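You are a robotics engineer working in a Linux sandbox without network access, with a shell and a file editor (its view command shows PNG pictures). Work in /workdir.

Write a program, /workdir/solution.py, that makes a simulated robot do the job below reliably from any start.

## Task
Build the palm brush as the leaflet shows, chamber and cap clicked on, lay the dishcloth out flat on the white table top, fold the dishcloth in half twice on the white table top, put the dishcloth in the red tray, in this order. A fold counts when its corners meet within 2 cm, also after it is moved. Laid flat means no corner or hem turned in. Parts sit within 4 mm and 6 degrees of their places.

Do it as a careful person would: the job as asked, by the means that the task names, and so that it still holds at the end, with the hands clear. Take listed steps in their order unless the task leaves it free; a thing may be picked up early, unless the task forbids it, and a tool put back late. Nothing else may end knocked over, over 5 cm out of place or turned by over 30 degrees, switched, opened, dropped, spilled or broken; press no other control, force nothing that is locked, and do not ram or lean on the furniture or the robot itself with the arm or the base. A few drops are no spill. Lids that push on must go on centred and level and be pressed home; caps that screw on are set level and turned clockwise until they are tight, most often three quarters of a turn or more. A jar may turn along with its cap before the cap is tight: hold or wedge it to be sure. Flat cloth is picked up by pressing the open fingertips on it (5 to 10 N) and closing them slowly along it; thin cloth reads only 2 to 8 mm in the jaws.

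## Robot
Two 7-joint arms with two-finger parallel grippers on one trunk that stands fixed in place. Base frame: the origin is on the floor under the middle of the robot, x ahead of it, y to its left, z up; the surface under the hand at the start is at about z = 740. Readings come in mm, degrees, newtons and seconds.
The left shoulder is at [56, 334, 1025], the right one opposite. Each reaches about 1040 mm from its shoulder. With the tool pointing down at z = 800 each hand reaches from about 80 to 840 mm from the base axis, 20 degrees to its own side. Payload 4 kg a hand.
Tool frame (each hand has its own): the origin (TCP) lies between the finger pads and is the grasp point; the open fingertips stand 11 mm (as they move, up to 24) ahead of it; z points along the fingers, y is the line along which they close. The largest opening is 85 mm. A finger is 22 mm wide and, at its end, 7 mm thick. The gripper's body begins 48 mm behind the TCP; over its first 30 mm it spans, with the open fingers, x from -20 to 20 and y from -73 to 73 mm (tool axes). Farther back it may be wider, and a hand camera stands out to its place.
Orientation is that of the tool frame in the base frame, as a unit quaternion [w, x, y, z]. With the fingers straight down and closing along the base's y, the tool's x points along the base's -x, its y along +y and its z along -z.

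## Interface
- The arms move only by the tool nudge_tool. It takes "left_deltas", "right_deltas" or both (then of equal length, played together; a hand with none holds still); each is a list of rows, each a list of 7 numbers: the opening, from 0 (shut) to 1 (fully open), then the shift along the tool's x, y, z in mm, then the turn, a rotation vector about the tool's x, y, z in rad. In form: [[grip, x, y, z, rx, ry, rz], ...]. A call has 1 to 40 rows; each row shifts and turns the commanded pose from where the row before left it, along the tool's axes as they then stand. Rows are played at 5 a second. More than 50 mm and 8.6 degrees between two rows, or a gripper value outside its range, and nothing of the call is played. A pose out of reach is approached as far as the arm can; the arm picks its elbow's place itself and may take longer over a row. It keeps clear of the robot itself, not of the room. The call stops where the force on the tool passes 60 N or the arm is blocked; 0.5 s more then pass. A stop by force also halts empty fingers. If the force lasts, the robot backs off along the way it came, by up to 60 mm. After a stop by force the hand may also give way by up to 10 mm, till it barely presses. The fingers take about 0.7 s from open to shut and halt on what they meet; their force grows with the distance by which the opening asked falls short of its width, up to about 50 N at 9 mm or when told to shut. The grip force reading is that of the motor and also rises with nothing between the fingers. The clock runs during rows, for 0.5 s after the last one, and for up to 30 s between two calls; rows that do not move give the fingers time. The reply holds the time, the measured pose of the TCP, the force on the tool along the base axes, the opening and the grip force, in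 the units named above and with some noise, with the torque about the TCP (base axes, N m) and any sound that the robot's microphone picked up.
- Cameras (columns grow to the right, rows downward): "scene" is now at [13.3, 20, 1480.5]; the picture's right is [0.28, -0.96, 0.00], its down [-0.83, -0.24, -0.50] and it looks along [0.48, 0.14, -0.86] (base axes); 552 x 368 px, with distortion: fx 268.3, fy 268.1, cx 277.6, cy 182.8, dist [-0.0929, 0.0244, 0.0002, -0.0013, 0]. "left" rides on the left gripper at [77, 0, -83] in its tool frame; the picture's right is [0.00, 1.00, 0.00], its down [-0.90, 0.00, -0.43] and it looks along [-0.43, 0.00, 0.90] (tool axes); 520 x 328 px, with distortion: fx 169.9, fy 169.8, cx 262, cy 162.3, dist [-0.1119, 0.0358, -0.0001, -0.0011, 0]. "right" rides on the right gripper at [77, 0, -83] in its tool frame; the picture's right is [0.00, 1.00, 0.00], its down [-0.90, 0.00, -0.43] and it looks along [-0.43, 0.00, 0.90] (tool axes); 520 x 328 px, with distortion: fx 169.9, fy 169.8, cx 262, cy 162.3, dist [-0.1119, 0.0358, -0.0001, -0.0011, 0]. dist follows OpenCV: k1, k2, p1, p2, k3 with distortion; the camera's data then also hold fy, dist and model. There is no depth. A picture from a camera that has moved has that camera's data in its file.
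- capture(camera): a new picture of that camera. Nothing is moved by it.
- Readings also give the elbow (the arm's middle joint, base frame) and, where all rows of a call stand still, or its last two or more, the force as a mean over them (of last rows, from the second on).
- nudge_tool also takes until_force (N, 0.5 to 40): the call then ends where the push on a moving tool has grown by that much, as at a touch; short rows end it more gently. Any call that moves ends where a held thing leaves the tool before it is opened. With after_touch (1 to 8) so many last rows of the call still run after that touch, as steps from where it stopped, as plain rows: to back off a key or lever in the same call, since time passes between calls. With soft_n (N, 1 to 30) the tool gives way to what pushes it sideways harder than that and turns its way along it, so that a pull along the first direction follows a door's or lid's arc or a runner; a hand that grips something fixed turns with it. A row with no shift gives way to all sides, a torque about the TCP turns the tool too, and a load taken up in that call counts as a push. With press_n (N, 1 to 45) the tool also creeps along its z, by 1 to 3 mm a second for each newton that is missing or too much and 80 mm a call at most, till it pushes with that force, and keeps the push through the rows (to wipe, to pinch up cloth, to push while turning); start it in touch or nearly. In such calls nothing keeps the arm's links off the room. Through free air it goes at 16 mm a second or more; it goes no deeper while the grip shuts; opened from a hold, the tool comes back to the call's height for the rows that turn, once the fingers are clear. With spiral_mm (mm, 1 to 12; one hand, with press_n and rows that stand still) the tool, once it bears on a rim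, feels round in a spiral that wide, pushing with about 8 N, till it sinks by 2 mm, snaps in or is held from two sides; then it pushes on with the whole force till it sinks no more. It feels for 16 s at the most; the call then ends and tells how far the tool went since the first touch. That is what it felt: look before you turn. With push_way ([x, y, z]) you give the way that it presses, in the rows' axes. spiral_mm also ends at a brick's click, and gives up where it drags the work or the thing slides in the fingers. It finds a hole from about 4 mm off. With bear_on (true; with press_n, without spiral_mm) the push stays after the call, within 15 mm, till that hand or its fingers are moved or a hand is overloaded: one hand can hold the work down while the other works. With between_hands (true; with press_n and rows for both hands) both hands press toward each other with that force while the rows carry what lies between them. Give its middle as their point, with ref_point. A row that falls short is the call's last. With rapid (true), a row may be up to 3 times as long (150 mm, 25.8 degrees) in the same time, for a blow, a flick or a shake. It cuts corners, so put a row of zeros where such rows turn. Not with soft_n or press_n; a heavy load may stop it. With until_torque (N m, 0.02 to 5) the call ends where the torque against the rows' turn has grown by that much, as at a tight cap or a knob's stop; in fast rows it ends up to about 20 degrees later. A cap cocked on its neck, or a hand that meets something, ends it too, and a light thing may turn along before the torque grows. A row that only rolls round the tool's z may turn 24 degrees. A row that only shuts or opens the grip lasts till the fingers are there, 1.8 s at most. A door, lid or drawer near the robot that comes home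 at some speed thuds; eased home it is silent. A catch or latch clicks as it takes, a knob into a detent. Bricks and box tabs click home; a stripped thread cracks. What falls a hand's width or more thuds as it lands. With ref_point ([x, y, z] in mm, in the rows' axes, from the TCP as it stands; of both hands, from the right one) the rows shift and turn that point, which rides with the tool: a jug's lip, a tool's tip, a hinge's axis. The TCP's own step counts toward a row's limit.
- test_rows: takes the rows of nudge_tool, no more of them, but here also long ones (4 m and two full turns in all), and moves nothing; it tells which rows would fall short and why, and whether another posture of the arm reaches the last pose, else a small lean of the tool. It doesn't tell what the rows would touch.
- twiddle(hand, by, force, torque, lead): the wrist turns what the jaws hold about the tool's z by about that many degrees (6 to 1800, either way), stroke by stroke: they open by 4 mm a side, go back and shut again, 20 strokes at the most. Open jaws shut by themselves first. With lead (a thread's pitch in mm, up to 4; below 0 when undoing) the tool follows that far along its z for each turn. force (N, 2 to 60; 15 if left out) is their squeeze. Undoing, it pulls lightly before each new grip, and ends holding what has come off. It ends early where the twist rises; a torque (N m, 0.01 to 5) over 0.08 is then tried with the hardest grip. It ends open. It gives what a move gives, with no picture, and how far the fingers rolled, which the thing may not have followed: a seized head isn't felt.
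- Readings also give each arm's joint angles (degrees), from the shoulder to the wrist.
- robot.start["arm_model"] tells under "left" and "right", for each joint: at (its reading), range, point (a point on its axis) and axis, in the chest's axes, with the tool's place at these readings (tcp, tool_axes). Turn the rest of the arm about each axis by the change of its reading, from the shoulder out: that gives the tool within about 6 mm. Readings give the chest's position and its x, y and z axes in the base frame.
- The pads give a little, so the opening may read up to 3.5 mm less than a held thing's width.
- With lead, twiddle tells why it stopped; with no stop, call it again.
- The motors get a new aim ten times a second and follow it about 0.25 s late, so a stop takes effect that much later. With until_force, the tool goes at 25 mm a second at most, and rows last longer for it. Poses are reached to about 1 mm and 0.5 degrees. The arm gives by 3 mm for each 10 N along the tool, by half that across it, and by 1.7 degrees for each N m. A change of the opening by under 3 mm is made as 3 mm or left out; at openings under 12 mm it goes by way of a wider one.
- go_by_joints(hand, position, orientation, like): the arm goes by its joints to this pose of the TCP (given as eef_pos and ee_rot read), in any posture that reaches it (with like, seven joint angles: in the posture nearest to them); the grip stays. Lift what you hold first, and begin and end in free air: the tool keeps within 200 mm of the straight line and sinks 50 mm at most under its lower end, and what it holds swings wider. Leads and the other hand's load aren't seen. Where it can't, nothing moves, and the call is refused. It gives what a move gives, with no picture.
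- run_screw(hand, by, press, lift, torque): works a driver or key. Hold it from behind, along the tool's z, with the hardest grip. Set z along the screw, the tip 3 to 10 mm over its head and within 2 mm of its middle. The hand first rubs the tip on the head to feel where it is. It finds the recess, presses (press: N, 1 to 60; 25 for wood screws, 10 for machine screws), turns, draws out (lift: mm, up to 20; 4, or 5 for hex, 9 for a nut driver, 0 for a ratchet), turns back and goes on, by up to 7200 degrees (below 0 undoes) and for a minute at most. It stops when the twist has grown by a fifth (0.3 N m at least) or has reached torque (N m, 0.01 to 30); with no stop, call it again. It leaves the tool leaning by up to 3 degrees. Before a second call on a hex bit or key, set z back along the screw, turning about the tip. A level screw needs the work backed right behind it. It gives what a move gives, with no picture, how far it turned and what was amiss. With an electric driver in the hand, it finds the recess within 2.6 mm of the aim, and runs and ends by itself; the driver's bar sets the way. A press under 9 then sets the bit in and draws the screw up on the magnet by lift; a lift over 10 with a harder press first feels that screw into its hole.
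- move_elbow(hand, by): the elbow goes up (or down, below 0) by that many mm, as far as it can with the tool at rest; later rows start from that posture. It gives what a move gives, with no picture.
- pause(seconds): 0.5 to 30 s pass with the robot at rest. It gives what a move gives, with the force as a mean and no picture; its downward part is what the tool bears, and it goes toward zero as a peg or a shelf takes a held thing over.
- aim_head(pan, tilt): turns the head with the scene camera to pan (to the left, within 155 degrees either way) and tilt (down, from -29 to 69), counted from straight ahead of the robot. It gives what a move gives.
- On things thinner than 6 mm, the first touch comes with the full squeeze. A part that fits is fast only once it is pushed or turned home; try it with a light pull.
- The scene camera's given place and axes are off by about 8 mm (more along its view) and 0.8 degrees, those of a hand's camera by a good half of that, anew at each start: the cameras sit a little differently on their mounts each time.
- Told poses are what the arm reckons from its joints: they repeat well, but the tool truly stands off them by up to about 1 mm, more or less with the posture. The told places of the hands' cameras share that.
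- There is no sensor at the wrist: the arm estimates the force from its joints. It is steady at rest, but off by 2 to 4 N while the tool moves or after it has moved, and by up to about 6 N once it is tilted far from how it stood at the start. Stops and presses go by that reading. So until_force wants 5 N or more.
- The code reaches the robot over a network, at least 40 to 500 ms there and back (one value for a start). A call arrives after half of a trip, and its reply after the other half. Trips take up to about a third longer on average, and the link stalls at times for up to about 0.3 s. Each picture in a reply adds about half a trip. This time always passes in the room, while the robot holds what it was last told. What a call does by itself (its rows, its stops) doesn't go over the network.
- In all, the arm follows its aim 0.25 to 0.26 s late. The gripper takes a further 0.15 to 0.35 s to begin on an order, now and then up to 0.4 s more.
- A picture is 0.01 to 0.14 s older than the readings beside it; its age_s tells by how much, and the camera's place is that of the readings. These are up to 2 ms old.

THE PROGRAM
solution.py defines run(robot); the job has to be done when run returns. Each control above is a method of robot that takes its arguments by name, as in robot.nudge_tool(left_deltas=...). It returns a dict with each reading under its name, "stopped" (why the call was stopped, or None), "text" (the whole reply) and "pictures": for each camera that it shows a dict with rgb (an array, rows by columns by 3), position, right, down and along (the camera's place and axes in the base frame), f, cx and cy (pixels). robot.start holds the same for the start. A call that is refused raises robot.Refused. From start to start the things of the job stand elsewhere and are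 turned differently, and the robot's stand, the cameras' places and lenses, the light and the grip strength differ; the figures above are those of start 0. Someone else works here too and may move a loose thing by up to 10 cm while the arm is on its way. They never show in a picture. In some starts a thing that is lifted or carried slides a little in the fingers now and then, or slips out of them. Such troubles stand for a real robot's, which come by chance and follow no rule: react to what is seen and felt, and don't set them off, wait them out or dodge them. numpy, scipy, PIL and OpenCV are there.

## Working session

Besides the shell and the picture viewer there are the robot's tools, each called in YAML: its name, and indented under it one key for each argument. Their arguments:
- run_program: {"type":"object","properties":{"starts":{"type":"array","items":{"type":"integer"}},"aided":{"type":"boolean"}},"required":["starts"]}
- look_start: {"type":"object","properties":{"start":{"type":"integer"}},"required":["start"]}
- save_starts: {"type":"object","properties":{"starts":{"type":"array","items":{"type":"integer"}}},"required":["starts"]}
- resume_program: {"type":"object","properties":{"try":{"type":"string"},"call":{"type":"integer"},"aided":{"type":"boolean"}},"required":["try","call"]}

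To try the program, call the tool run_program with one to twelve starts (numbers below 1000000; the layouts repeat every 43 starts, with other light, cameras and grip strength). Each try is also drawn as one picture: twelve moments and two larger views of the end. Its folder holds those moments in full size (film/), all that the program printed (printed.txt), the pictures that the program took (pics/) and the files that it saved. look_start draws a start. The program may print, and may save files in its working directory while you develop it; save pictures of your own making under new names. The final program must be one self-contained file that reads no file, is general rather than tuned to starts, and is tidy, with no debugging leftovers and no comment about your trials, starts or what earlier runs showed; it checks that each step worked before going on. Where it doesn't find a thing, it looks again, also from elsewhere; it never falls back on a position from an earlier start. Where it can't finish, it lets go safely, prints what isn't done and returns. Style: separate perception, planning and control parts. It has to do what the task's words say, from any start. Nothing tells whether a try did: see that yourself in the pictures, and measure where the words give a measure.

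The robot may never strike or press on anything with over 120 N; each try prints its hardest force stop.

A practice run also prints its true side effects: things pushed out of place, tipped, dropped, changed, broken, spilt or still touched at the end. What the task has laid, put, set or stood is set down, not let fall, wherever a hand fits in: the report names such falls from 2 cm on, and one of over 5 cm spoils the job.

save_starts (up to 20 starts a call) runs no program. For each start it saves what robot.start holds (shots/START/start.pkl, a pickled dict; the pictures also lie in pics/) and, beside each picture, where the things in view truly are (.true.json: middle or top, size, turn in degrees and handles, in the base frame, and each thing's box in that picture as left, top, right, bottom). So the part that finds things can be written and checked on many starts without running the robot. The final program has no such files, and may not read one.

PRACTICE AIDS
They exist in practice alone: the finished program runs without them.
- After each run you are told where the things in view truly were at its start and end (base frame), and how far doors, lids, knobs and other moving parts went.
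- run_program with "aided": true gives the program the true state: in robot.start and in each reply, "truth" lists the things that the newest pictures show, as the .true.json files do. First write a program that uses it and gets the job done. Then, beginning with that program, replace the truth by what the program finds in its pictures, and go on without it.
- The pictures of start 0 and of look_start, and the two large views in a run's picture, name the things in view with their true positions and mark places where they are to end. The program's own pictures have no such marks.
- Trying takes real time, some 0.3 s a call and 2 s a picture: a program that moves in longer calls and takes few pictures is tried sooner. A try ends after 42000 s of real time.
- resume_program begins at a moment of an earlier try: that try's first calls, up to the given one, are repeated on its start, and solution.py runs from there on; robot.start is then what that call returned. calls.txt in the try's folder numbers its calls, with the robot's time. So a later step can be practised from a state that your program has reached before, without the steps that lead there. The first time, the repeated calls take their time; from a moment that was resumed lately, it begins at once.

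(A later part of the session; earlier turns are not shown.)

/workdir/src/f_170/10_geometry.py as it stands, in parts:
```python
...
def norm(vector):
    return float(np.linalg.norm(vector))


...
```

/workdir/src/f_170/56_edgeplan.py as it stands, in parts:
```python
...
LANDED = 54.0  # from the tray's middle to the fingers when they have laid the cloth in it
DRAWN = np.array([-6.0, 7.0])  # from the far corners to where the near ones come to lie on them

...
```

```bash
cd /workdir && cat > tools/spread.py <<'E'
import sys,numpy as np
# lines: start trayyaw then 12 numbers
for l in sys.stdin:
    v=[float(x) for x in l.split()]
    if not v: continue
    a=np.radians(v[1]+90); T=np.array([[np.cos(a),np.sin(a)],[-np.sin(a),np.cos(a)]]); c=np.array(v[2:]).reshape(4,3)
    print(int(v[0]),round(np.linalg.norm(c[:,None]-c,axis=-1).max(),1),'top-bottom',(T@(c[c[:,2].argmax()]-c[c[:,2].argmin()])[:2]).round())
E
python tools/spread.py <<'E'
1043 -88 434 218 750 438 222 745 437 222 747 433 219 748
1044 -83 402 152 749 409 149 745 408 148 747 406 151 748
1045 -93 509 83 749 511 75 745 514 74 746 511 81 749
1046 -104 463 125 750 468 120 745 470 121 746 465 124 748
1047 -87 419 148 748 422 139 745 423 137 746 424 143 748
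1048 -86 437 192 748 442 188 745 441 189 746 440 190 748
1049 -89 492 215 751 499 215 745 499 212 747 496 214 748
1050 -89 442 71 751 446 57 745 448 57 746 446 68 747
1051 -88 425 189 749 433 179 745 430 181 746 429 183 747
1052 -96 433 104 750 431 101 745 433 98 746 434 102 748
1053 -63 470 219 750 469 221 745 468 223 747 470 220 749
1054 -105 500 30 750 503 34 745 500 33 747 502 30 748
E
python tools/stages.py 170 0 6 v/a.png; python tools/stages.py 170 6 12 v/b.png; tail -12 tools/stages.py
```

```text
1043 7.5 top-bottom [-4. -4.]
1044 8.6 top-bottom [-7.  4.]
1045 10.7 top-bottom [-2.  8.]
1046 9.0 top-bottom [-6.  4.]
1047 11.9 top-bottom [-3.  9.]
1048 7.1 top-bottom [-5.  4.]
1049 9.2 top-bottom [-7.  0.]
1050 16.0 top-bottom [-4. 14.]
1051 13.4 top-bottom [-8. 10.]
1052 7.2 top-bottom [2. 3.]
1053 5.5 top-bottom [-0. -2.]
1054 7.1 top-bottom [-2. -5.]
170_start1043 flat [294. 295. 292. 293.] [1. 3. 9. 2.] 0.97
170_start1044 flat [299. 292. 293. 293.] [1. 2. 9. 0.] 0.98
170_start1045 flat [294. 293. 293. 294.] [2. 1. 9. 1.] 0.98
170_start1046 flat [295. 295. 294. 297.] [0. 5. 8. 5.] 0.98
170_start1047 flat [296. 293. 293. 292.] [0. 2. 7. 1.] 0.98
170_start1048 flat [299. 294. 294. 294.] [0. 2. 7. 3.] 0.98
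170_start1049 flat [295. 294. 291. 297.] [0. 0. 7. 2.] 0.98
170_start1050 flat [296. 294. 294. 295.] [1. 2. 9. 2.] 0.98
170_start1051 flat [296. 294. 292. 295.] [1. 3. 9. 1.] 0.98
170_start1052 flat [298. 294. 292. 295.] [1. 1. 7. 2.] 0.99
170_start1053 flat [299. 296. 292. 293.] [2. 1. 6. 3.] 0.99
170_start1054 flat [298. 294. 293. 293.] [ 3.  6. 10.  1.] 0.97
        if k=='quarter': got['last']=(n,vs,c,fr)
    return got
if __name__=='__main__':
    ims=[]
    ds=G(sys.argv[1]+'_start*'); ds=ds[int(sys.argv[2]):int(sys.argv[3])] if len(sys.argv)>2 else ds
    for d in ds:
        got=stages(d); s=d.split('/')[-1]
        for k,r in (('flat',175),('half',175),('quarter',100),('last',100)):
            if k not in got: ims.append(np.zeros((10,10,3))); continue
            n,vs,c,fr=got[k]; im=pic(vs,c.centre,r,r/140); cv2.putText(im,f'{s} {n} {k}',(3,12),0,.4,(0,0,0)); ims.append(im)
            if k=='flat': print(s,k,fr.sides.round(),fr.cuts.round(),round(c.area/CLOTH_SIDE**2,2))
    sheet(ims,4,out=sys.argv[4] if len(sys.argv)>4 else '/workdir/v/a.png')
```

View /workdir/v/a.png

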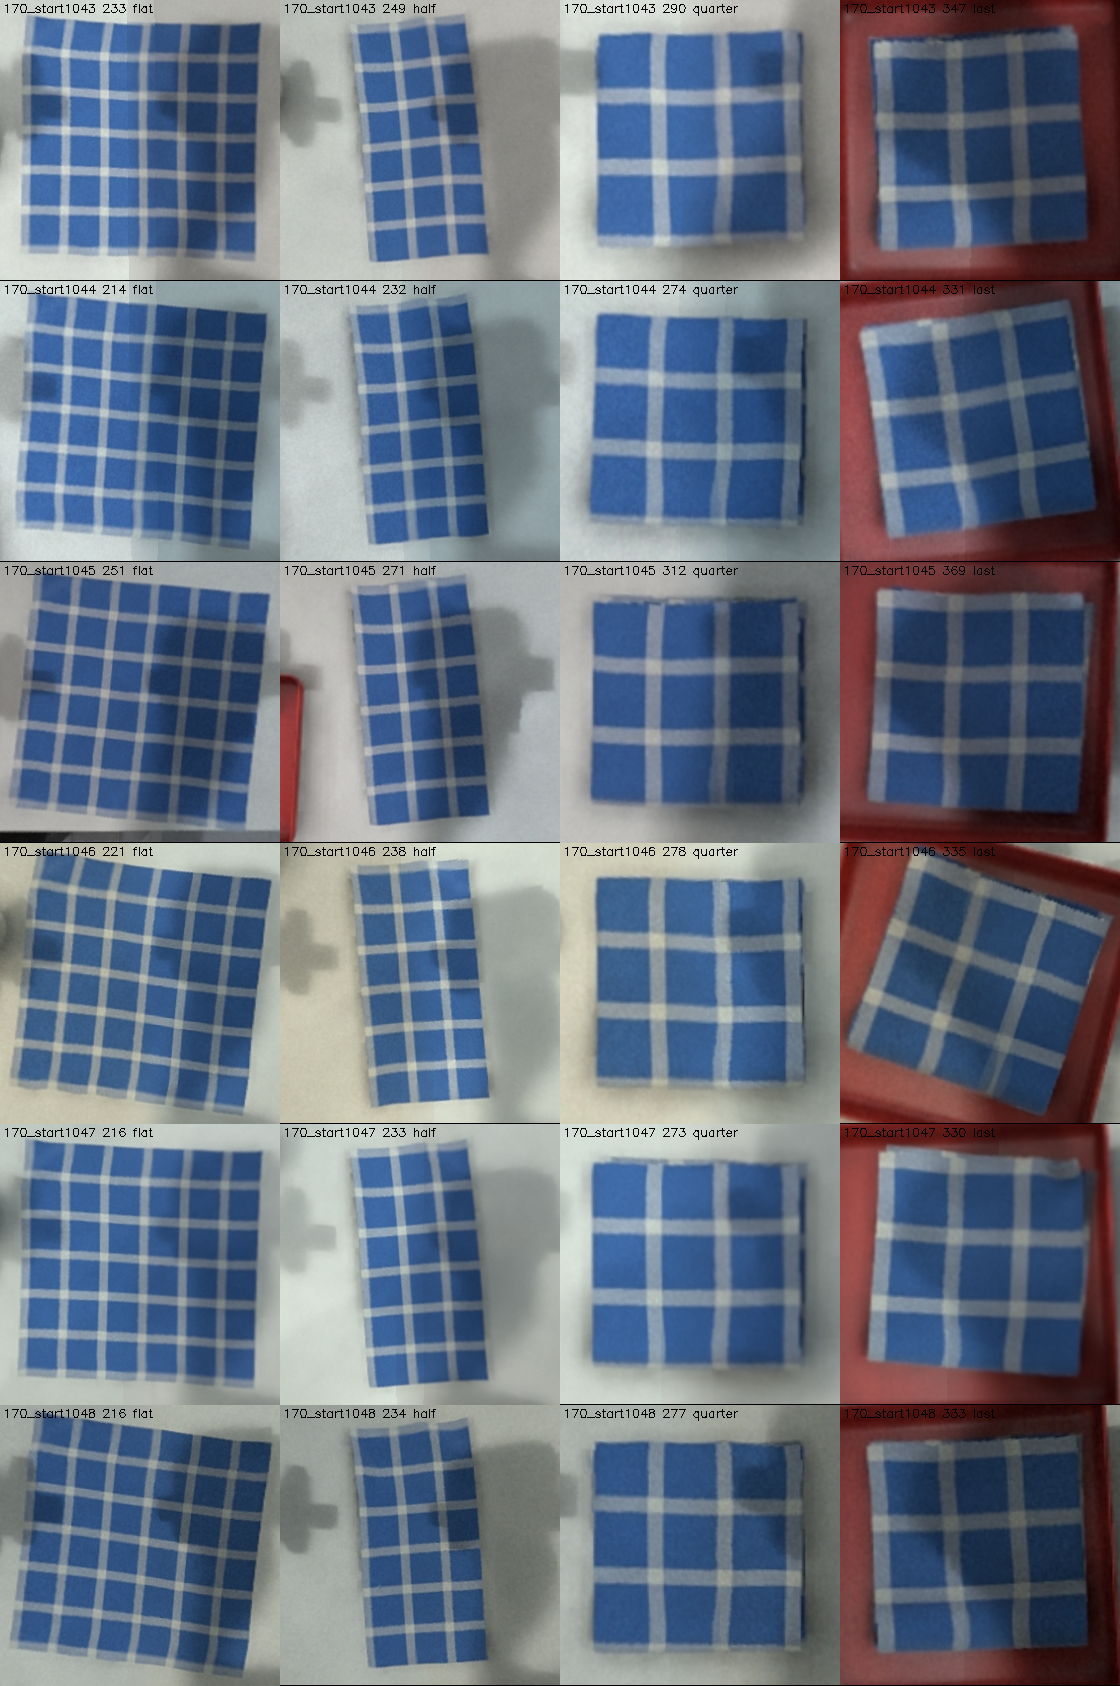

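View /workdir/v/b.png

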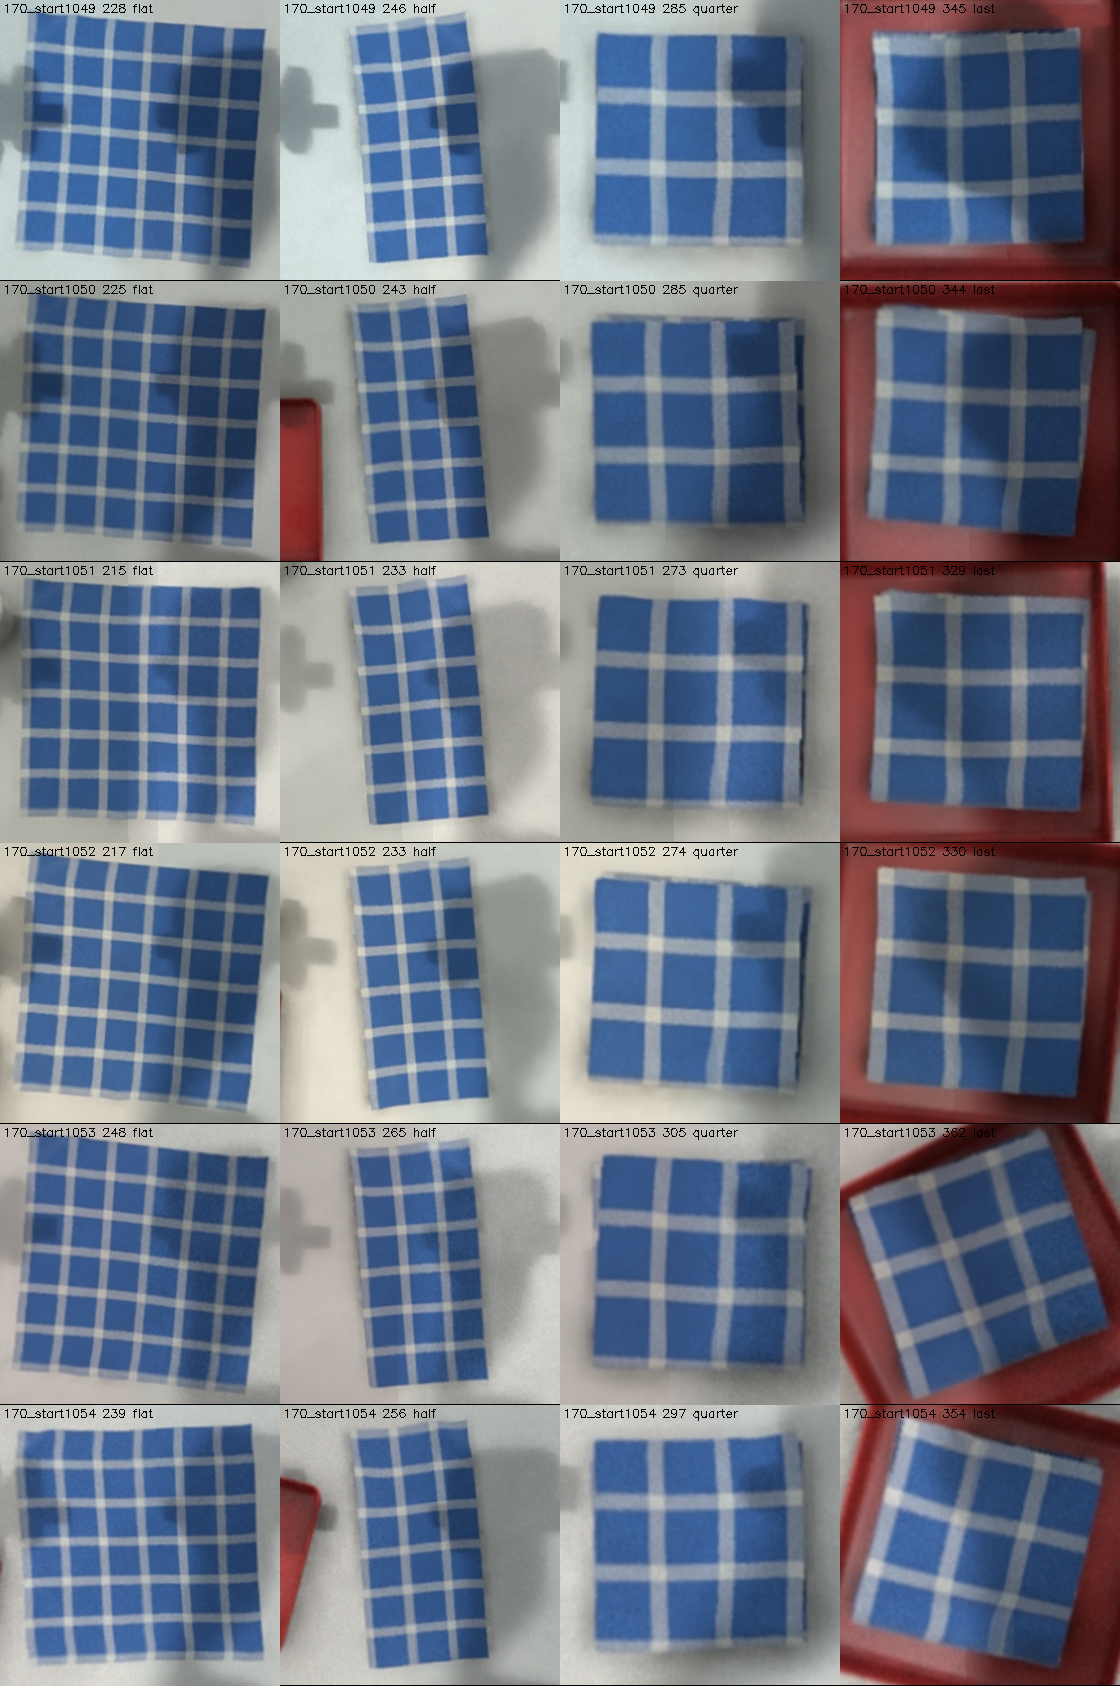

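```bash
cd /workdir; cat f/72_brush.py
```

```text
class BrushBuilder:
    """Stacks the parts in the dish: grid, head, chamber, cap."""

    def __init__(self, arms, lookout):
        self.arms, self.lookout = arms, lookout
        self.columns = np.zeros((0, 3))
        self.place = None  # of the brush
        self.dish = None  # its place when it was last seen open from above
        self.source = None  # where the present part stood on the table
        self.lifted = None  # the part that was last taken up
        self.dropped = None  # the part that last slipped out of the fingers
        self.inverted = False  # whether it would not click since, and so may be upside down
        self.held = None  # the hand that holds a part, and the pose at which it took it

    def build(self):
        for below, part in zip((DISH, DISH, HEAD, CHAMBER), BRUSH[1:]):
            persist(f"fit the {part.name}", lambda: self.fit(part, below), 8, self.let_go)
            report(f"The {part.name} is in place.")
        self.check()

    def check(self):
        """Whether the brush stands in the middle of its dish, after setting it right if need be."""
        try:
            persist("check the brush", self.centre, 4, self.let_go)
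        except Trouble:
            report("Not made sure: that the brush stands in the middle of its dish.")
            return False
        return True

    def fit(self, part, below):
        if self.lifted is part and self.salvage(part):
            return
        self.source = self.survey(part, below)
        if self.lifted is part and self.stand_up(part):
            raise Trouble(f"the {part.name} had fallen over")
        target = at_height(self.place, TABLE_Z + max(part.seat_height, 24))
        hand, take, put = plan_transfer(part, self.source, target, self.columns)
        self.arms.park([OTHER[hand]])
        centre = self.measure(hand, part, self.source, take.yaw, take.width)
        self.pick(hand, part, take.shifted(at_height(centre - self.source[:2], 0.0)))
        self.lifted, snaps = part, self.arms.snaps
        self.arms.rise([hand], 40)
        self.set_down(hand, part, below, put.shifted(-at_height(self.place, 0.0)))
        if part.clicks and self.arms.snaps == snaps:
            hand = self.push_home(part)
        try:
            self.place = self.measure(hand, part, self.seat(part), self.arms.pose(hand).yaw, FULL_OPEN)
        except Trouble:
            if not part.clicks:  # a click is proof enough
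                raise

    def seat(self, part):
        return at_height(self.place, TABLE_Z + part.seat_height)

    def survey(self, part, below):
        """Find the brush, the next part and whatever is in the way; return the part's place."""
        self.place = self.lookout.locate(below, TABLE_Z + below.seat_height)
        source = self.lookout.locate(part, TABLE_Z, avoid=[self.place])
        view = self.lookout.overview()
        known = [(self.place, DISH.diameter / 2, DISH.height),
                 (self.place, below.diameter / 2, below.seat_height + below.height)]
        for other in BRUSH[BRUSH.index(part) + 1:]:
            place = find_part(view, other, avoid=[self.place, source])
            known += [] if place is None else [(place, other.diameter / 2, other.height)]
        self.columns = away_from(find_clutter(view), source, part.diameter / 2 + 22)
        for place, radius, height in known:
            self.columns = away_from(self.columns, place, radius + 15)
        self.columns = np.vstack([self.columns] + [columns_of(place, radius, TABLE_Z + height)
                                                   for place, radius, height in known])
        return at_height(source, TABLE_Z)

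    def look_down(self, hand, part, place, yaw, width, hanging=0.0):
        """A picture from straight above a part whose underside is at this place."""
        tip_z = max(place[2] + part.height + 15, TABLE_Z + 65) + hanging
        pose = plan_view(hand, place[:2], tip_z, yaw, width, Obstacles(self.columns, place[:2]))
        self.arms.fly({hand: pose}, over=max(tip_z, self.columns[:, 2].max() + 15 + hanging))
        return self.arms.look(hand)

    def measure(self, hand, part, place, yaw, width, hanging=0.0):
        """The exact centre of a part whose underside is at about this place."""
        for _ in range(3):
            view = self.look_down(hand, part, place, yaw, width, hanging)
            rough = find_part(view, part, (place[:2] - 25, place[:2] + 25), place[2])
            centre = fit_circle(view, part, place[:2] if rough is None else rough, place[2])
            if centre is not None and norm(centre - view.position[:2]) < 14:
                return centre
            if centre is None and (rough is None or norm(rough - place[:2]) < 14):
                break
            place = at_height(rough if centre is None else centre, place[2])
        raise Trouble(f"the {part.name} is not where it was seen")

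    def pick(self, hand, part, take):
        arms = self.arms
        arms.fly({hand: take.raised(38)}, over=arms.pose(hand).tip[2])
        arms.move({hand: take}, step=5.0, within=2.5, until_force=12)
        arms.settle({hand: take})
        self.held = hand, take.spread(part.diameter)
        arms.move({hand: self.held[1].opened(part.diameter - 9)})
        arms.set_width([hand], part.diameter - 9)
        if abs(arms.width(hand) - part.diameter + 0.6) > 2.5:
            raise Trouble(f"the fingers missed the {part.name}")

    def set_down(self, hand, part, below, offset):
        """Set the held part on the one below; offset is the pose for that, less the brush's place."""
        arms, width = self.arms, part.diameter - 9
        self.place = self.measure(hand, below, self.seat(below), offset.yaw, width, hanging=part.grip_height)
        if below is DISH:
            self.dish = self.place
        if not arms.holds(hand):
            raise Trouble(f"the {part.name} slipped out of the fingers")
        put = offset.shifted(at_height(self.place, 0.0)).spread(part.diameter).opened(width)
        arms.fly({hand: put.raised(30)}, over=put.tip[2] + 30)
        arms.settle({hand: put.raised(19 if part is CAP else 15)})
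        arms.press_down(hand, 7, 12)
        short = arms.pose(hand).tcp[2] - put.tcp[2]
        if short > 5.5:
            arms.rise([hand], 25)
            raise Trouble(f"the {part.name} {'did not go in' if arms.holds(hand) else 'slipped onto the brush'}")
        arms.set_width([hand], part.diameter + 10)
        self.held = None
        arms.rise([hand], 35)

    def push_home(self, part):
        """Push on the part's top with the fingertips until it clicks; return the hand that did it."""
        arms = self.arms
        top = self.seat(part) + [0, 0, part.height]
        hand, push = plan_push(top, 26.0 if part is CHAMBER else 6.0, self.columns)
        if norm(arms.pose(hand).tip - top) > 100:
            arms.park()
        snaps = arms.snaps
        for aside in (0, 5, -5):
            pose = push.shifted(at_height(toward(push.yaw) * aside, 0.0))
            arms.fly({hand: pose.raised(20)}, over=top[2] + 15)
            arms.settle({hand: pose.raised(6)})
            arms.push_until_snap(hand)
            arms.rise([hand], 20)
            if arms.snaps > snaps:
                return hand
        self.inverted = self.dropped is part
        raise Trouble(f"the {part.name} did not click")

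    def centre(self):
        """Pushing can drag the brush sideways in its dish: slide it back to the middle."""
        arms, seat = self.arms, self.seat(CHAMBER)
        hand, take, _ = plan_transfer(CHAMBER, seat, seat, self.columns)
        if norm(arms.pose(hand).tip - seat) > 220:
            arms.park()
        pose = plan_view(hand, self.place, BRUSH_TOP_Z + 70, take.yaw, FULL_OPEN, Obstacles(self.columns, self.place))
        arms.fly({hand: pose}, BRUSH_TOP_Z + 20)
        view = arms.look(hand)
        brush, dish = (fit_circle(view, part, self.place, TABLE_Z + part.seat_height) for part in (CHAMBER, DISH))
        if dish is None and brush is not None and norm(brush - self.dish) < 7:
            dish = self.dish  # in the shade its white rim hardly shows beside the chamber
        if brush is None or dish is None:
            self.place = self.lookout.locate(CAP, TABLE_Z + CAP.seat_height)
            raise Trouble("the brush is not where it was seen")
        self.place = dish
        if norm(dish - brush) > 1.8:
            self.pick(hand, CHAMBER, take.shifted(at_height(brush - seat[:2], 0.0)))
            arms.settle({hand: arms.pose(hand).shifted(at_height(dish - brush, 1.0))})
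            self.held = None
            arms.set_width([hand], take.width)
            arms.rise([hand], 50)
            raise Trouble(f"the brush stood {norm(dish - brush):.1f} mm off the middle")

    # Recovering

    def salvage(self, part):
        """Deal with a part that may have been left on the brush; return whether it now sits in its place."""
        hand, seat = nearer_hand(self.place), self.seat(part)
        self.arms.park()
        view = self.look_down(hand, part, seat, parked(hand).yaw, FULL_OPEN, hanging=20.0)
        rough = find_part(view, part, (self.place - 25, self.place + 25), seat[2])
        if rough is None:
            return False
        if part is GRID:
            self.tamp()
            return True
        centre = fit_circle(view, part, rough, seat[2])
        self.take_off(part, at_height((rough + self.place) / 2 if centre is None else centre, seat[2] + 2))
        return False

    def tamp(self):
        """No finger fits in beside the grid, so press on it all round until it lies on the dish's floor."""
        arms = self.arms
        hand, push = plan_push(self.seat(GRID) + [0, 0, GRID.height], 0.0, self.columns)
        for angle in (0, 120, 240, 60, 180, 300):
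            pose = push.shifted(at_height(toward(angle) * 13, 0.0))
            arms.fly({hand: pose.raised(32)}, over=arms.pose(hand).tip[2])
            arms.press_down(hand, 15, 16)
            short = arms.pose(hand).tip[2] - pose.tip[2]
            arms.move({hand: pose.raised(40)}, step=15.0)
            if short < 3:
                return
        raise Trouble("the drain grid sits askew in the dish")

    def take_off(self, part, place):
        """Lift a part off the brush and stand it where it came from."""
        hand, take, put = plan_transfer(part, place, self.source, self.columns)
        self.arms.park([OTHER[hand]])
        self.arms.fly({hand: take.raised(60)})
        self.pick(hand, part, take)
        self.held = hand, put.spread(part.diameter)
        self.arms.rise([hand], 45)
        self.let_go()

    def stand_up(self, part):
        """If the part has fallen over, pass it from hand to hand to stand it on an end; return whether it had."""
        hand = nearer_hand(self.source)
        view = self.look_down(hand, part, self.source + [0, 0, 50], parked(hand).yaw, FULL_OPEN)
        fallen, self.inverted = find_fallen(view, part, self.source[:2], self.inverted), False
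        if fallen:
            on_table, meeting = plan_righting(part, fallen, self.columns)
            giver, taker = on_table
            self.arms.park([taker])
            self.pick(giver, part, on_table[giver])
            self.hand_over(meeting)
            self.held = taker, on_table[taker].spread(part.diameter)
            self.arms.park([giver])
            self.let_go()
        return fallen is not None

    def hand_over(self, meeting):
        arms, (giver, taker) = self.arms, meeting

        def way_apart(hand):
            """This hand backs off, then both stand upright."""
            poses = {each: pose.opened(meeting[taker if each == hand else giver].width)
                     for each, pose in meeting.items()}
            return [{**poses, hand: poses[hand].shifted(-70 * poses[hand].axes[:, 2])},
                    {each: Pose.at_tip(pose.tip + [0, SIDE[each] * 130, 0], pose.yaw, width=pose.width)
                     for each, pose in poses.items()}]
        facing, upright = way_apart(taker)
        arms.fly(upright)
        arms.travel(facing)
        arms.settle(meeting, step=10.0)
        arms.set_width([taker], meeting[giver].width)
        arms.set_width([giver], meeting[taker].width)
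        arms.move(*way_apart(giver), step=20.0, turn=8.0)

    def let_go(self):
        """Put a part that is still held back where it was taken, and open the hand."""
        if self.held:
            (hand, take), self.held = self.held, None
            if self.arms.holds(hand):
                self.arms.fly({hand: take.raised(20).opened(self.arms.asked_width[hand])},
                              over=self.arms.pose(hand).tip[2])
                self.arms.press_down(hand, 7, 12)
            else:
                self.dropped = self.lifted
            self.arms.set_width([hand], min(take.width + 16, FULL_OPEN))
            self.arms.rise([hand], 40)
```

```bash
cd /workdir && cp solution.py src/solution_170.py && sed -i 's/^DRAWN = np.array(\[-6.0, 7.0\])/DRAWN = np.array([-6.0, 5.0])/' f/56_edgeplan.py && ./mk && diff solution.py src/solution_170.py; cp -r f src/f_171
```

```text
1262c1262
< DRAWN = np.array([-6.0, 5.0])  # from the far corners to where the near ones come to lie on them
---
> DRAWN = np.array([-6.0, 7.0])  # from the far corners to where the near ones come to lie on them
```

run_program:
  starts: [1055,1056,1057,1058,1059,1060,1061,1062,1063,1064,1065,1066]

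```text
start 1055: the program ran to its end; ended at 647 s after 304 calls; force stops 0; side effects: none; picture: runs/171_start1055/film.png
truly, at the start (base frame, mm): drip dish middle [570.0, -77.0, 756.0], turned 96.0 degrees; drain grid middle [683.0, -10.0, 748.0], turned 157.0 degrees; bristle head middle [650.0, 172.0, 758.0], turned -26.0 degrees; soap chamber middle [567.0, 78.0, 759.0], turned 17.0 degrees; push cap middle [548.0, 181.0, 750.0], turned -118.0 degrees; dishcloth middle [634.0, -328.0, 756.0], its own corners [[589.0, -314.0, 743.0], [583.0, -408.0, 748.0], [741.0, -388.0, 741.0], [659.0, -200.0, 741.0]], 32% lying open; white table top top [660.0, 100.0, 740.0], turned 90.0 degrees; set tray top [394.0, -11.0, 744.0], turned -91.0 degrees; sandal soap middle [505.0, 265.0, 749.0], turned -81.0 degrees; rose soap middle [420.0, 265.0, 749.0], turned -95.0 degrees; sampler box right side middle [472.0, 364.0, 741.0], turned to -0.0 degrees (shut 90.0, open 0.0); sampler box right back ear middle [561.0, 364.0, 741.0], turned to 0.0 degrees (shut 90.0, open 0.0); red tray middle [394.0, -11.0, 754.0], turned -91.0 degrees; sampler box right front ear middle [382.0, 364.0, 741.0], turned to -0.0 degrees (shut 90.0, open 0.0); sampler box right lid wing middle [648.0, 375.0, 741.0], turned to 0.0 degrees (shut 90.0, open 0.0); sampler box middle [472.0, 470.0, 741.0], turned -90.0 degrees
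truly, at the end (base frame, mm): drip dish middle [572.0, -78.0, 756.0], turned 96.0 degrees; drain grid middle [571.0, -78.0, 756.0], turned 73.0 degrees; bristle head middle [571.0, -78.0, 782.0], turned -50.0 degrees; soap chamber middle [571.0, -78.0, 812.0], turned -19.0 degrees; push cap middle [571.0, -78.0, 835.0], turned -140.0 degrees; dishcloth middle [398.0, -4.0, 748.0], its own corners [[468.0, 62.0, 750.0], [470.0, 69.0, 745.0], [472.0, 66.0, 746.0], [473.0, 62.0, 748.0]], 27% lying open; white table top top [660.0, 100.0, 740.0], turned 90.0 degrees; set tray top [394.0, -11.0, 744.0], turned -91.0 degrees; sampler box left front ear middle [382.0, 576.0, 741.0], turned to -0.0 degrees (shut 90.0, open 0.0); lemon soap middle [380.0, 675.0, 749.0], turned -102.0 degrees; neem soap middle [465.0, 675.0, 749.0], turned -88.0 degrees; sampler box left side middle [472.0, 576.0, 741.0], turned to -0.0 degrees (shut 90.0, open 0.0); sampler box front wall middle [383.0, 470.0, 741.0], turned to -0.0 degrees (shut 90.0, open 0.0); sampler box wall top middle [355.0, 470.0, 741.0], turned to -0.0 degrees (shut 90.0, open 0.0); sampler box inner wall middle [327.0, 470.0, 741.0], turned to -0.0 degrees (shut 90.0, open 0.0); sampler box middle [472.0, 470.0, 741.0], turned -90.0 degrees
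truly, parts that move: sampler box right side turns from 90 (shut) to 0 (open) degrees: -0 at the start, -0 to -0 on the way, -0 at the end; sampler box right back ear turns from 90 (shut) to 0 (open) degrees: 0 at the start, 0 to 0 on the way, 0 at the end; sampler box right front ear turns from 90 (shut) to 0 (open) degrees: -0 at the start, -0 to -0 on the way, -0 at the end; sampler box right lid wing turns from 90 (shut) to 0 (open) degrees: 0 at the start, 0 to 0 on the way, 0 at the end; sampler box left front ear turns from 90 (shut) to 0 (open) degrees: -0 at the start, -0 to -0 on the way, -0 at the end; sampler box left side turns from 90 (shut) to 0 (open) degrees: -0 at the start, -0 to -0 on the way, -0 at the end; sampler box front wall turns from 90 (shut) to 0 (open) degrees: -0 at the start, -0 to -0 on the way, -0 at the end; sampler box wall top turns from 90 (shut) to 0 (open) degrees: -0 at the start, -0 to -0 on the way, -0 at the end
The drain grid is in place.
The bristle head is in place.
fit the soap chamber: the soap chamber is not where it was seen
The soap chamber is in place.
The push cap is in place.
check the brush: the brush stood 2.9 mm off the middle
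The job is done.

start 1056: the program ran to its end; ended at 110 s after 58 calls; force stops 0; side effects: none; picture: runs/171_start1056/film.png
truly, at the start (base frame, mm): drip dish middle [664.0, -19.0, 756.0], turned -145.0 degrees; drain grid middle [770.0, 142.0, 748.0], turned -13.0 degrees; bristle head middle [624.0, 108.0, 758.0], turned -137.0 degrees; soap chamber middle [616.0, 238.0, 759.0], turned -61.0 degrees; push cap middle [570.0, -61.0, 750.0], turned 135.0 degrees; dishcloth middle [623.0, -292.0, 759.0], its own corners [[588.0, -248.0, 741.0], [575.0, -349.0, 741.0], [675.0, -337.0, 741.0], [622.0, -192.0, 743.0]], 29% lying open; white table top top [660.0, 150.0, 740.0], turned 90.0 degrees; set tray top [400.0, 53.0, 744.0], turned -104.0 degrees; red tray middle [400.0, 53.0, 754.0], turned -104.0 degrees; rose soap middle [420.0, 315.0, 749.0], turned -95.0 degrees; sandal soap middle [505.0, 315.0, 749.0], turned -81.0 degrees; sampler box right side middle [472.0, 414.0, 741.0], turned to -0.0 degrees (shut 90.0, open 0.0); sampler box right front ear middle [382.0, 414.0, 741.0], turned to -0.0 degrees (shut 90.0, open 0.0); sampler box right back ear middle [561.0, 414.0, 741.0], turned to 0.0 degrees (shut 90.0, open 0.0)
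truly, at the end (base frame, mm): drip dish middle [664.0, -19.0, 756.0], turned -145.0 degrees; drain grid middle [770.0, 142.0, 748.0], turned -13.0 degrees; bristle head middle [624.0, 108.0, 758.0], turned -137.0 degrees; soap chamber middle [616.0, 238.0, 759.0], turned -61.0 degrees; push cap middle [570.0, -61.0, 750.0], turned 135.0 degrees; dishcloth middle [623.0, -292.0, 759.0], its own corners [[588.0, -248.0, 741.0], [575.0, -349.0, 741.0], [675.0, -337.0, 741.0], [622.0, -192.0, 743.0]], 29% lying open; white table top top [660.0, 150.0, 740.0], turned 90.0 degrees; set tray top [400.0, 53.0, 744.0], turned -104.0 degrees; sampler box left front ear middle [382.0, 626.0, 741.0], turned to -0.0 degrees (shut 90.0, open 0.0); sampler box front wall middle [383.0, 520.0, 741.0], turned to -0.0 degrees (shut 90.0, open 0.0); sampler box left side middle [472.0, 626.0, 741.0], turned to -0.0 degrees (shut 90.0, open 0.0); sampler box wall top middle [355.0, 520.0, 741.0], turned to -0.0 degrees (shut 90.0, open 0.0); sampler box inner wall middle [328.0, 520.0, 741.0], turned to -0.0 degrees (shut 90.0, open 0.0); lemon soap middle [380.0, 725.0, 749.0], turned -102.0 degrees; sampler box middle [472.0, 520.0, 741.0], turned -90.0 degrees; neem soap middle [465.0, 725.0, 749.0], turned -88.0 degrees
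truly, parts that move: sampler box right side turns from 90 (shut) to 0 (open) degrees: -0 at the start, -0 to -0 on the way, -0 at the end; sampler box right front ear turns from 90 (shut) to 0 (open) degrees: -0 at the start, -0 to -0 on the way, -0 at the end; sampler box right back ear turns from 90 (shut) to 0 (open) degrees: 0 at the start, 0 to 0 on the way, 0 at the end; sampler box left front ear turns from 90 (shut) to 0 (open) degrees: -0 at the start, -0 to -0 on the way, -0 at the end; sampler box front wall turns from 90 (shut) to 0 (open) degrees: -0 at the start, -0 to -0 on the way, -0 at the end; sampler box wall top turns from 90 (shut) to 0 (open) degrees: -0 at the start, -0 to -0 on the way, -0 at the end; sampler box left side turns from 90 (shut) to 0 (open) degrees: -0 at the start, -0 to -0 on the way, -0 at the end; sampler box inner wall turns from 90 (shut) to 0 (open) degrees: -0 at the start, -0 to -0 on the way, -0 at the end
fit the drain grid: the drain grid is not where it was seen
fit the drain grid: the drain grid is not where it was seen
fit the drain grid: the drain grid is not where it was seen
fit the drain grid: the drain grid is not where it was seen
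fit the drain grid: the drain grid is not where it was seen
fit the drain grid: the drain grid is not where it was seen
fit the drain grid: the drain grid is not where it was seen
fit the drain grid: the drain grid is not where it was seen
Giving up: could not fit the drain grid. Not done: build the palm brush, lay the dishcloth flat, fold it twice, put it in the tray.

start 1057: the program ran to its end; ended at 664 s after 331 calls; force stops 0; side effects: none; picture: runs/171_start1057/film.png
truly, at the start (base frame, mm): drip dish middle [630.0, 40.0, 756.0], turned -74.0 degrees; drain grid middle [651.0, 238.0, 748.0], turned -43.0 degrees; bristle head middle [504.0, 68.0, 758.0], turned -110.0 degrees; soap chamber middle [547.0, 168.0, 759.0], turned -127.0 degrees; push cap middle [491.0, -38.0, 750.0], turned 128.0 degrees; dishcloth middle [565.0, -282.0, 761.0], its own corners [[509.0, -242.0, 741.0], [536.0, -343.0, 746.0], [641.0, -319.0, 741.0], [569.0, -166.0, 741.0]], 28% lying open; white table top top [610.0, 150.0, 740.0], turned 90.0 degrees; set tray top [336.0, 57.0, 744.0], turned -86.0 degrees; sandal soap middle [455.0, 315.0, 749.0], turned -81.0 degrees; sampler box right back ear middle [511.0, 414.0, 741.0], turned to 0.0 degrees (shut 90.0, open 0.0); sampler box right lid wing middle [598.0, 425.0, 741.0], turned to 0.0 degrees (shut 90.0, open 0.0); rose soap middle [370.0, 315.0, 749.0], turned -95.0 degrees; sampler box right side middle [422.0, 414.0, 741.0], turned to -0.0 degrees (shut 90.0, open 0.0); sampler box lid middle [595.0, 520.0, 741.0], turned to -0.0 degrees (shut 90.0, open 0.0); sampler box back wall middle [511.0, 520.0, 741.0], turned to -0.0 degrees (shut 90.0, open 0.0); sampler box right front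 ear middle [332.0, 414.0, 741.0], turned to -0.0 degrees (shut 90.0, open 0.0)
truly, at the end (base frame, mm): drip dish middle [630.0, 40.0, 756.0], turned -74.0 degrees; bristle head middle [630.0, 39.0, 782.0], turned -107.0 degrees; soap chamber middle [630.0, 39.0, 812.0], turned -135.0 degrees; push cap middle [630.0, 39.0, 835.0], turned 127.0 degrees; dishcloth middle [346.0, 70.0, 751.0], its own corners [[398.0, 137.0, 745.0], [403.0, 149.0, 745.0], [406.0, 158.0, 745.0], [394.0, 146.0, 749.0]], 26% lying open; white table top top [610.0, 150.0, 740.0], turned 90.0 degrees; set tray top [336.0, 57.0, 744.0], turned -86.0 degrees; sampler box left side middle [422.0, 626.0, 741.0], turned to -0.0 degrees (shut 90.0, open 0.0); sampler box left front ear middle [332.0, 626.0, 741.0], turned to -0.0 degrees (shut 90.0, open 0.0); sampler box middle [422.0, 520.0, 741.0], turned -90.0 degrees; sampler box front wall middle [333.0, 520.0, 741.0], turned to -0.0 degrees (shut 90.0, open 0.0); neem soap middle [415.0, 725.0, 749.0], turned -88.0 degrees; sampler box wall top middle [305.0, 520.0, 741.0], turned to -0.0 degrees (shut 90.0, open 0.0); lemon soap middle [330.0, 725.0, 749.0], turned -102.0 degrees; sampler box left back ear middle [511.0, 626.0, 741.0], turned to 0.0 degrees (shut 90.0, open 0.0); sampler box inner wall middle [277.0, 520.0, 741.0], turned to -0.0 degrees (shut 90.0, open 0.0)
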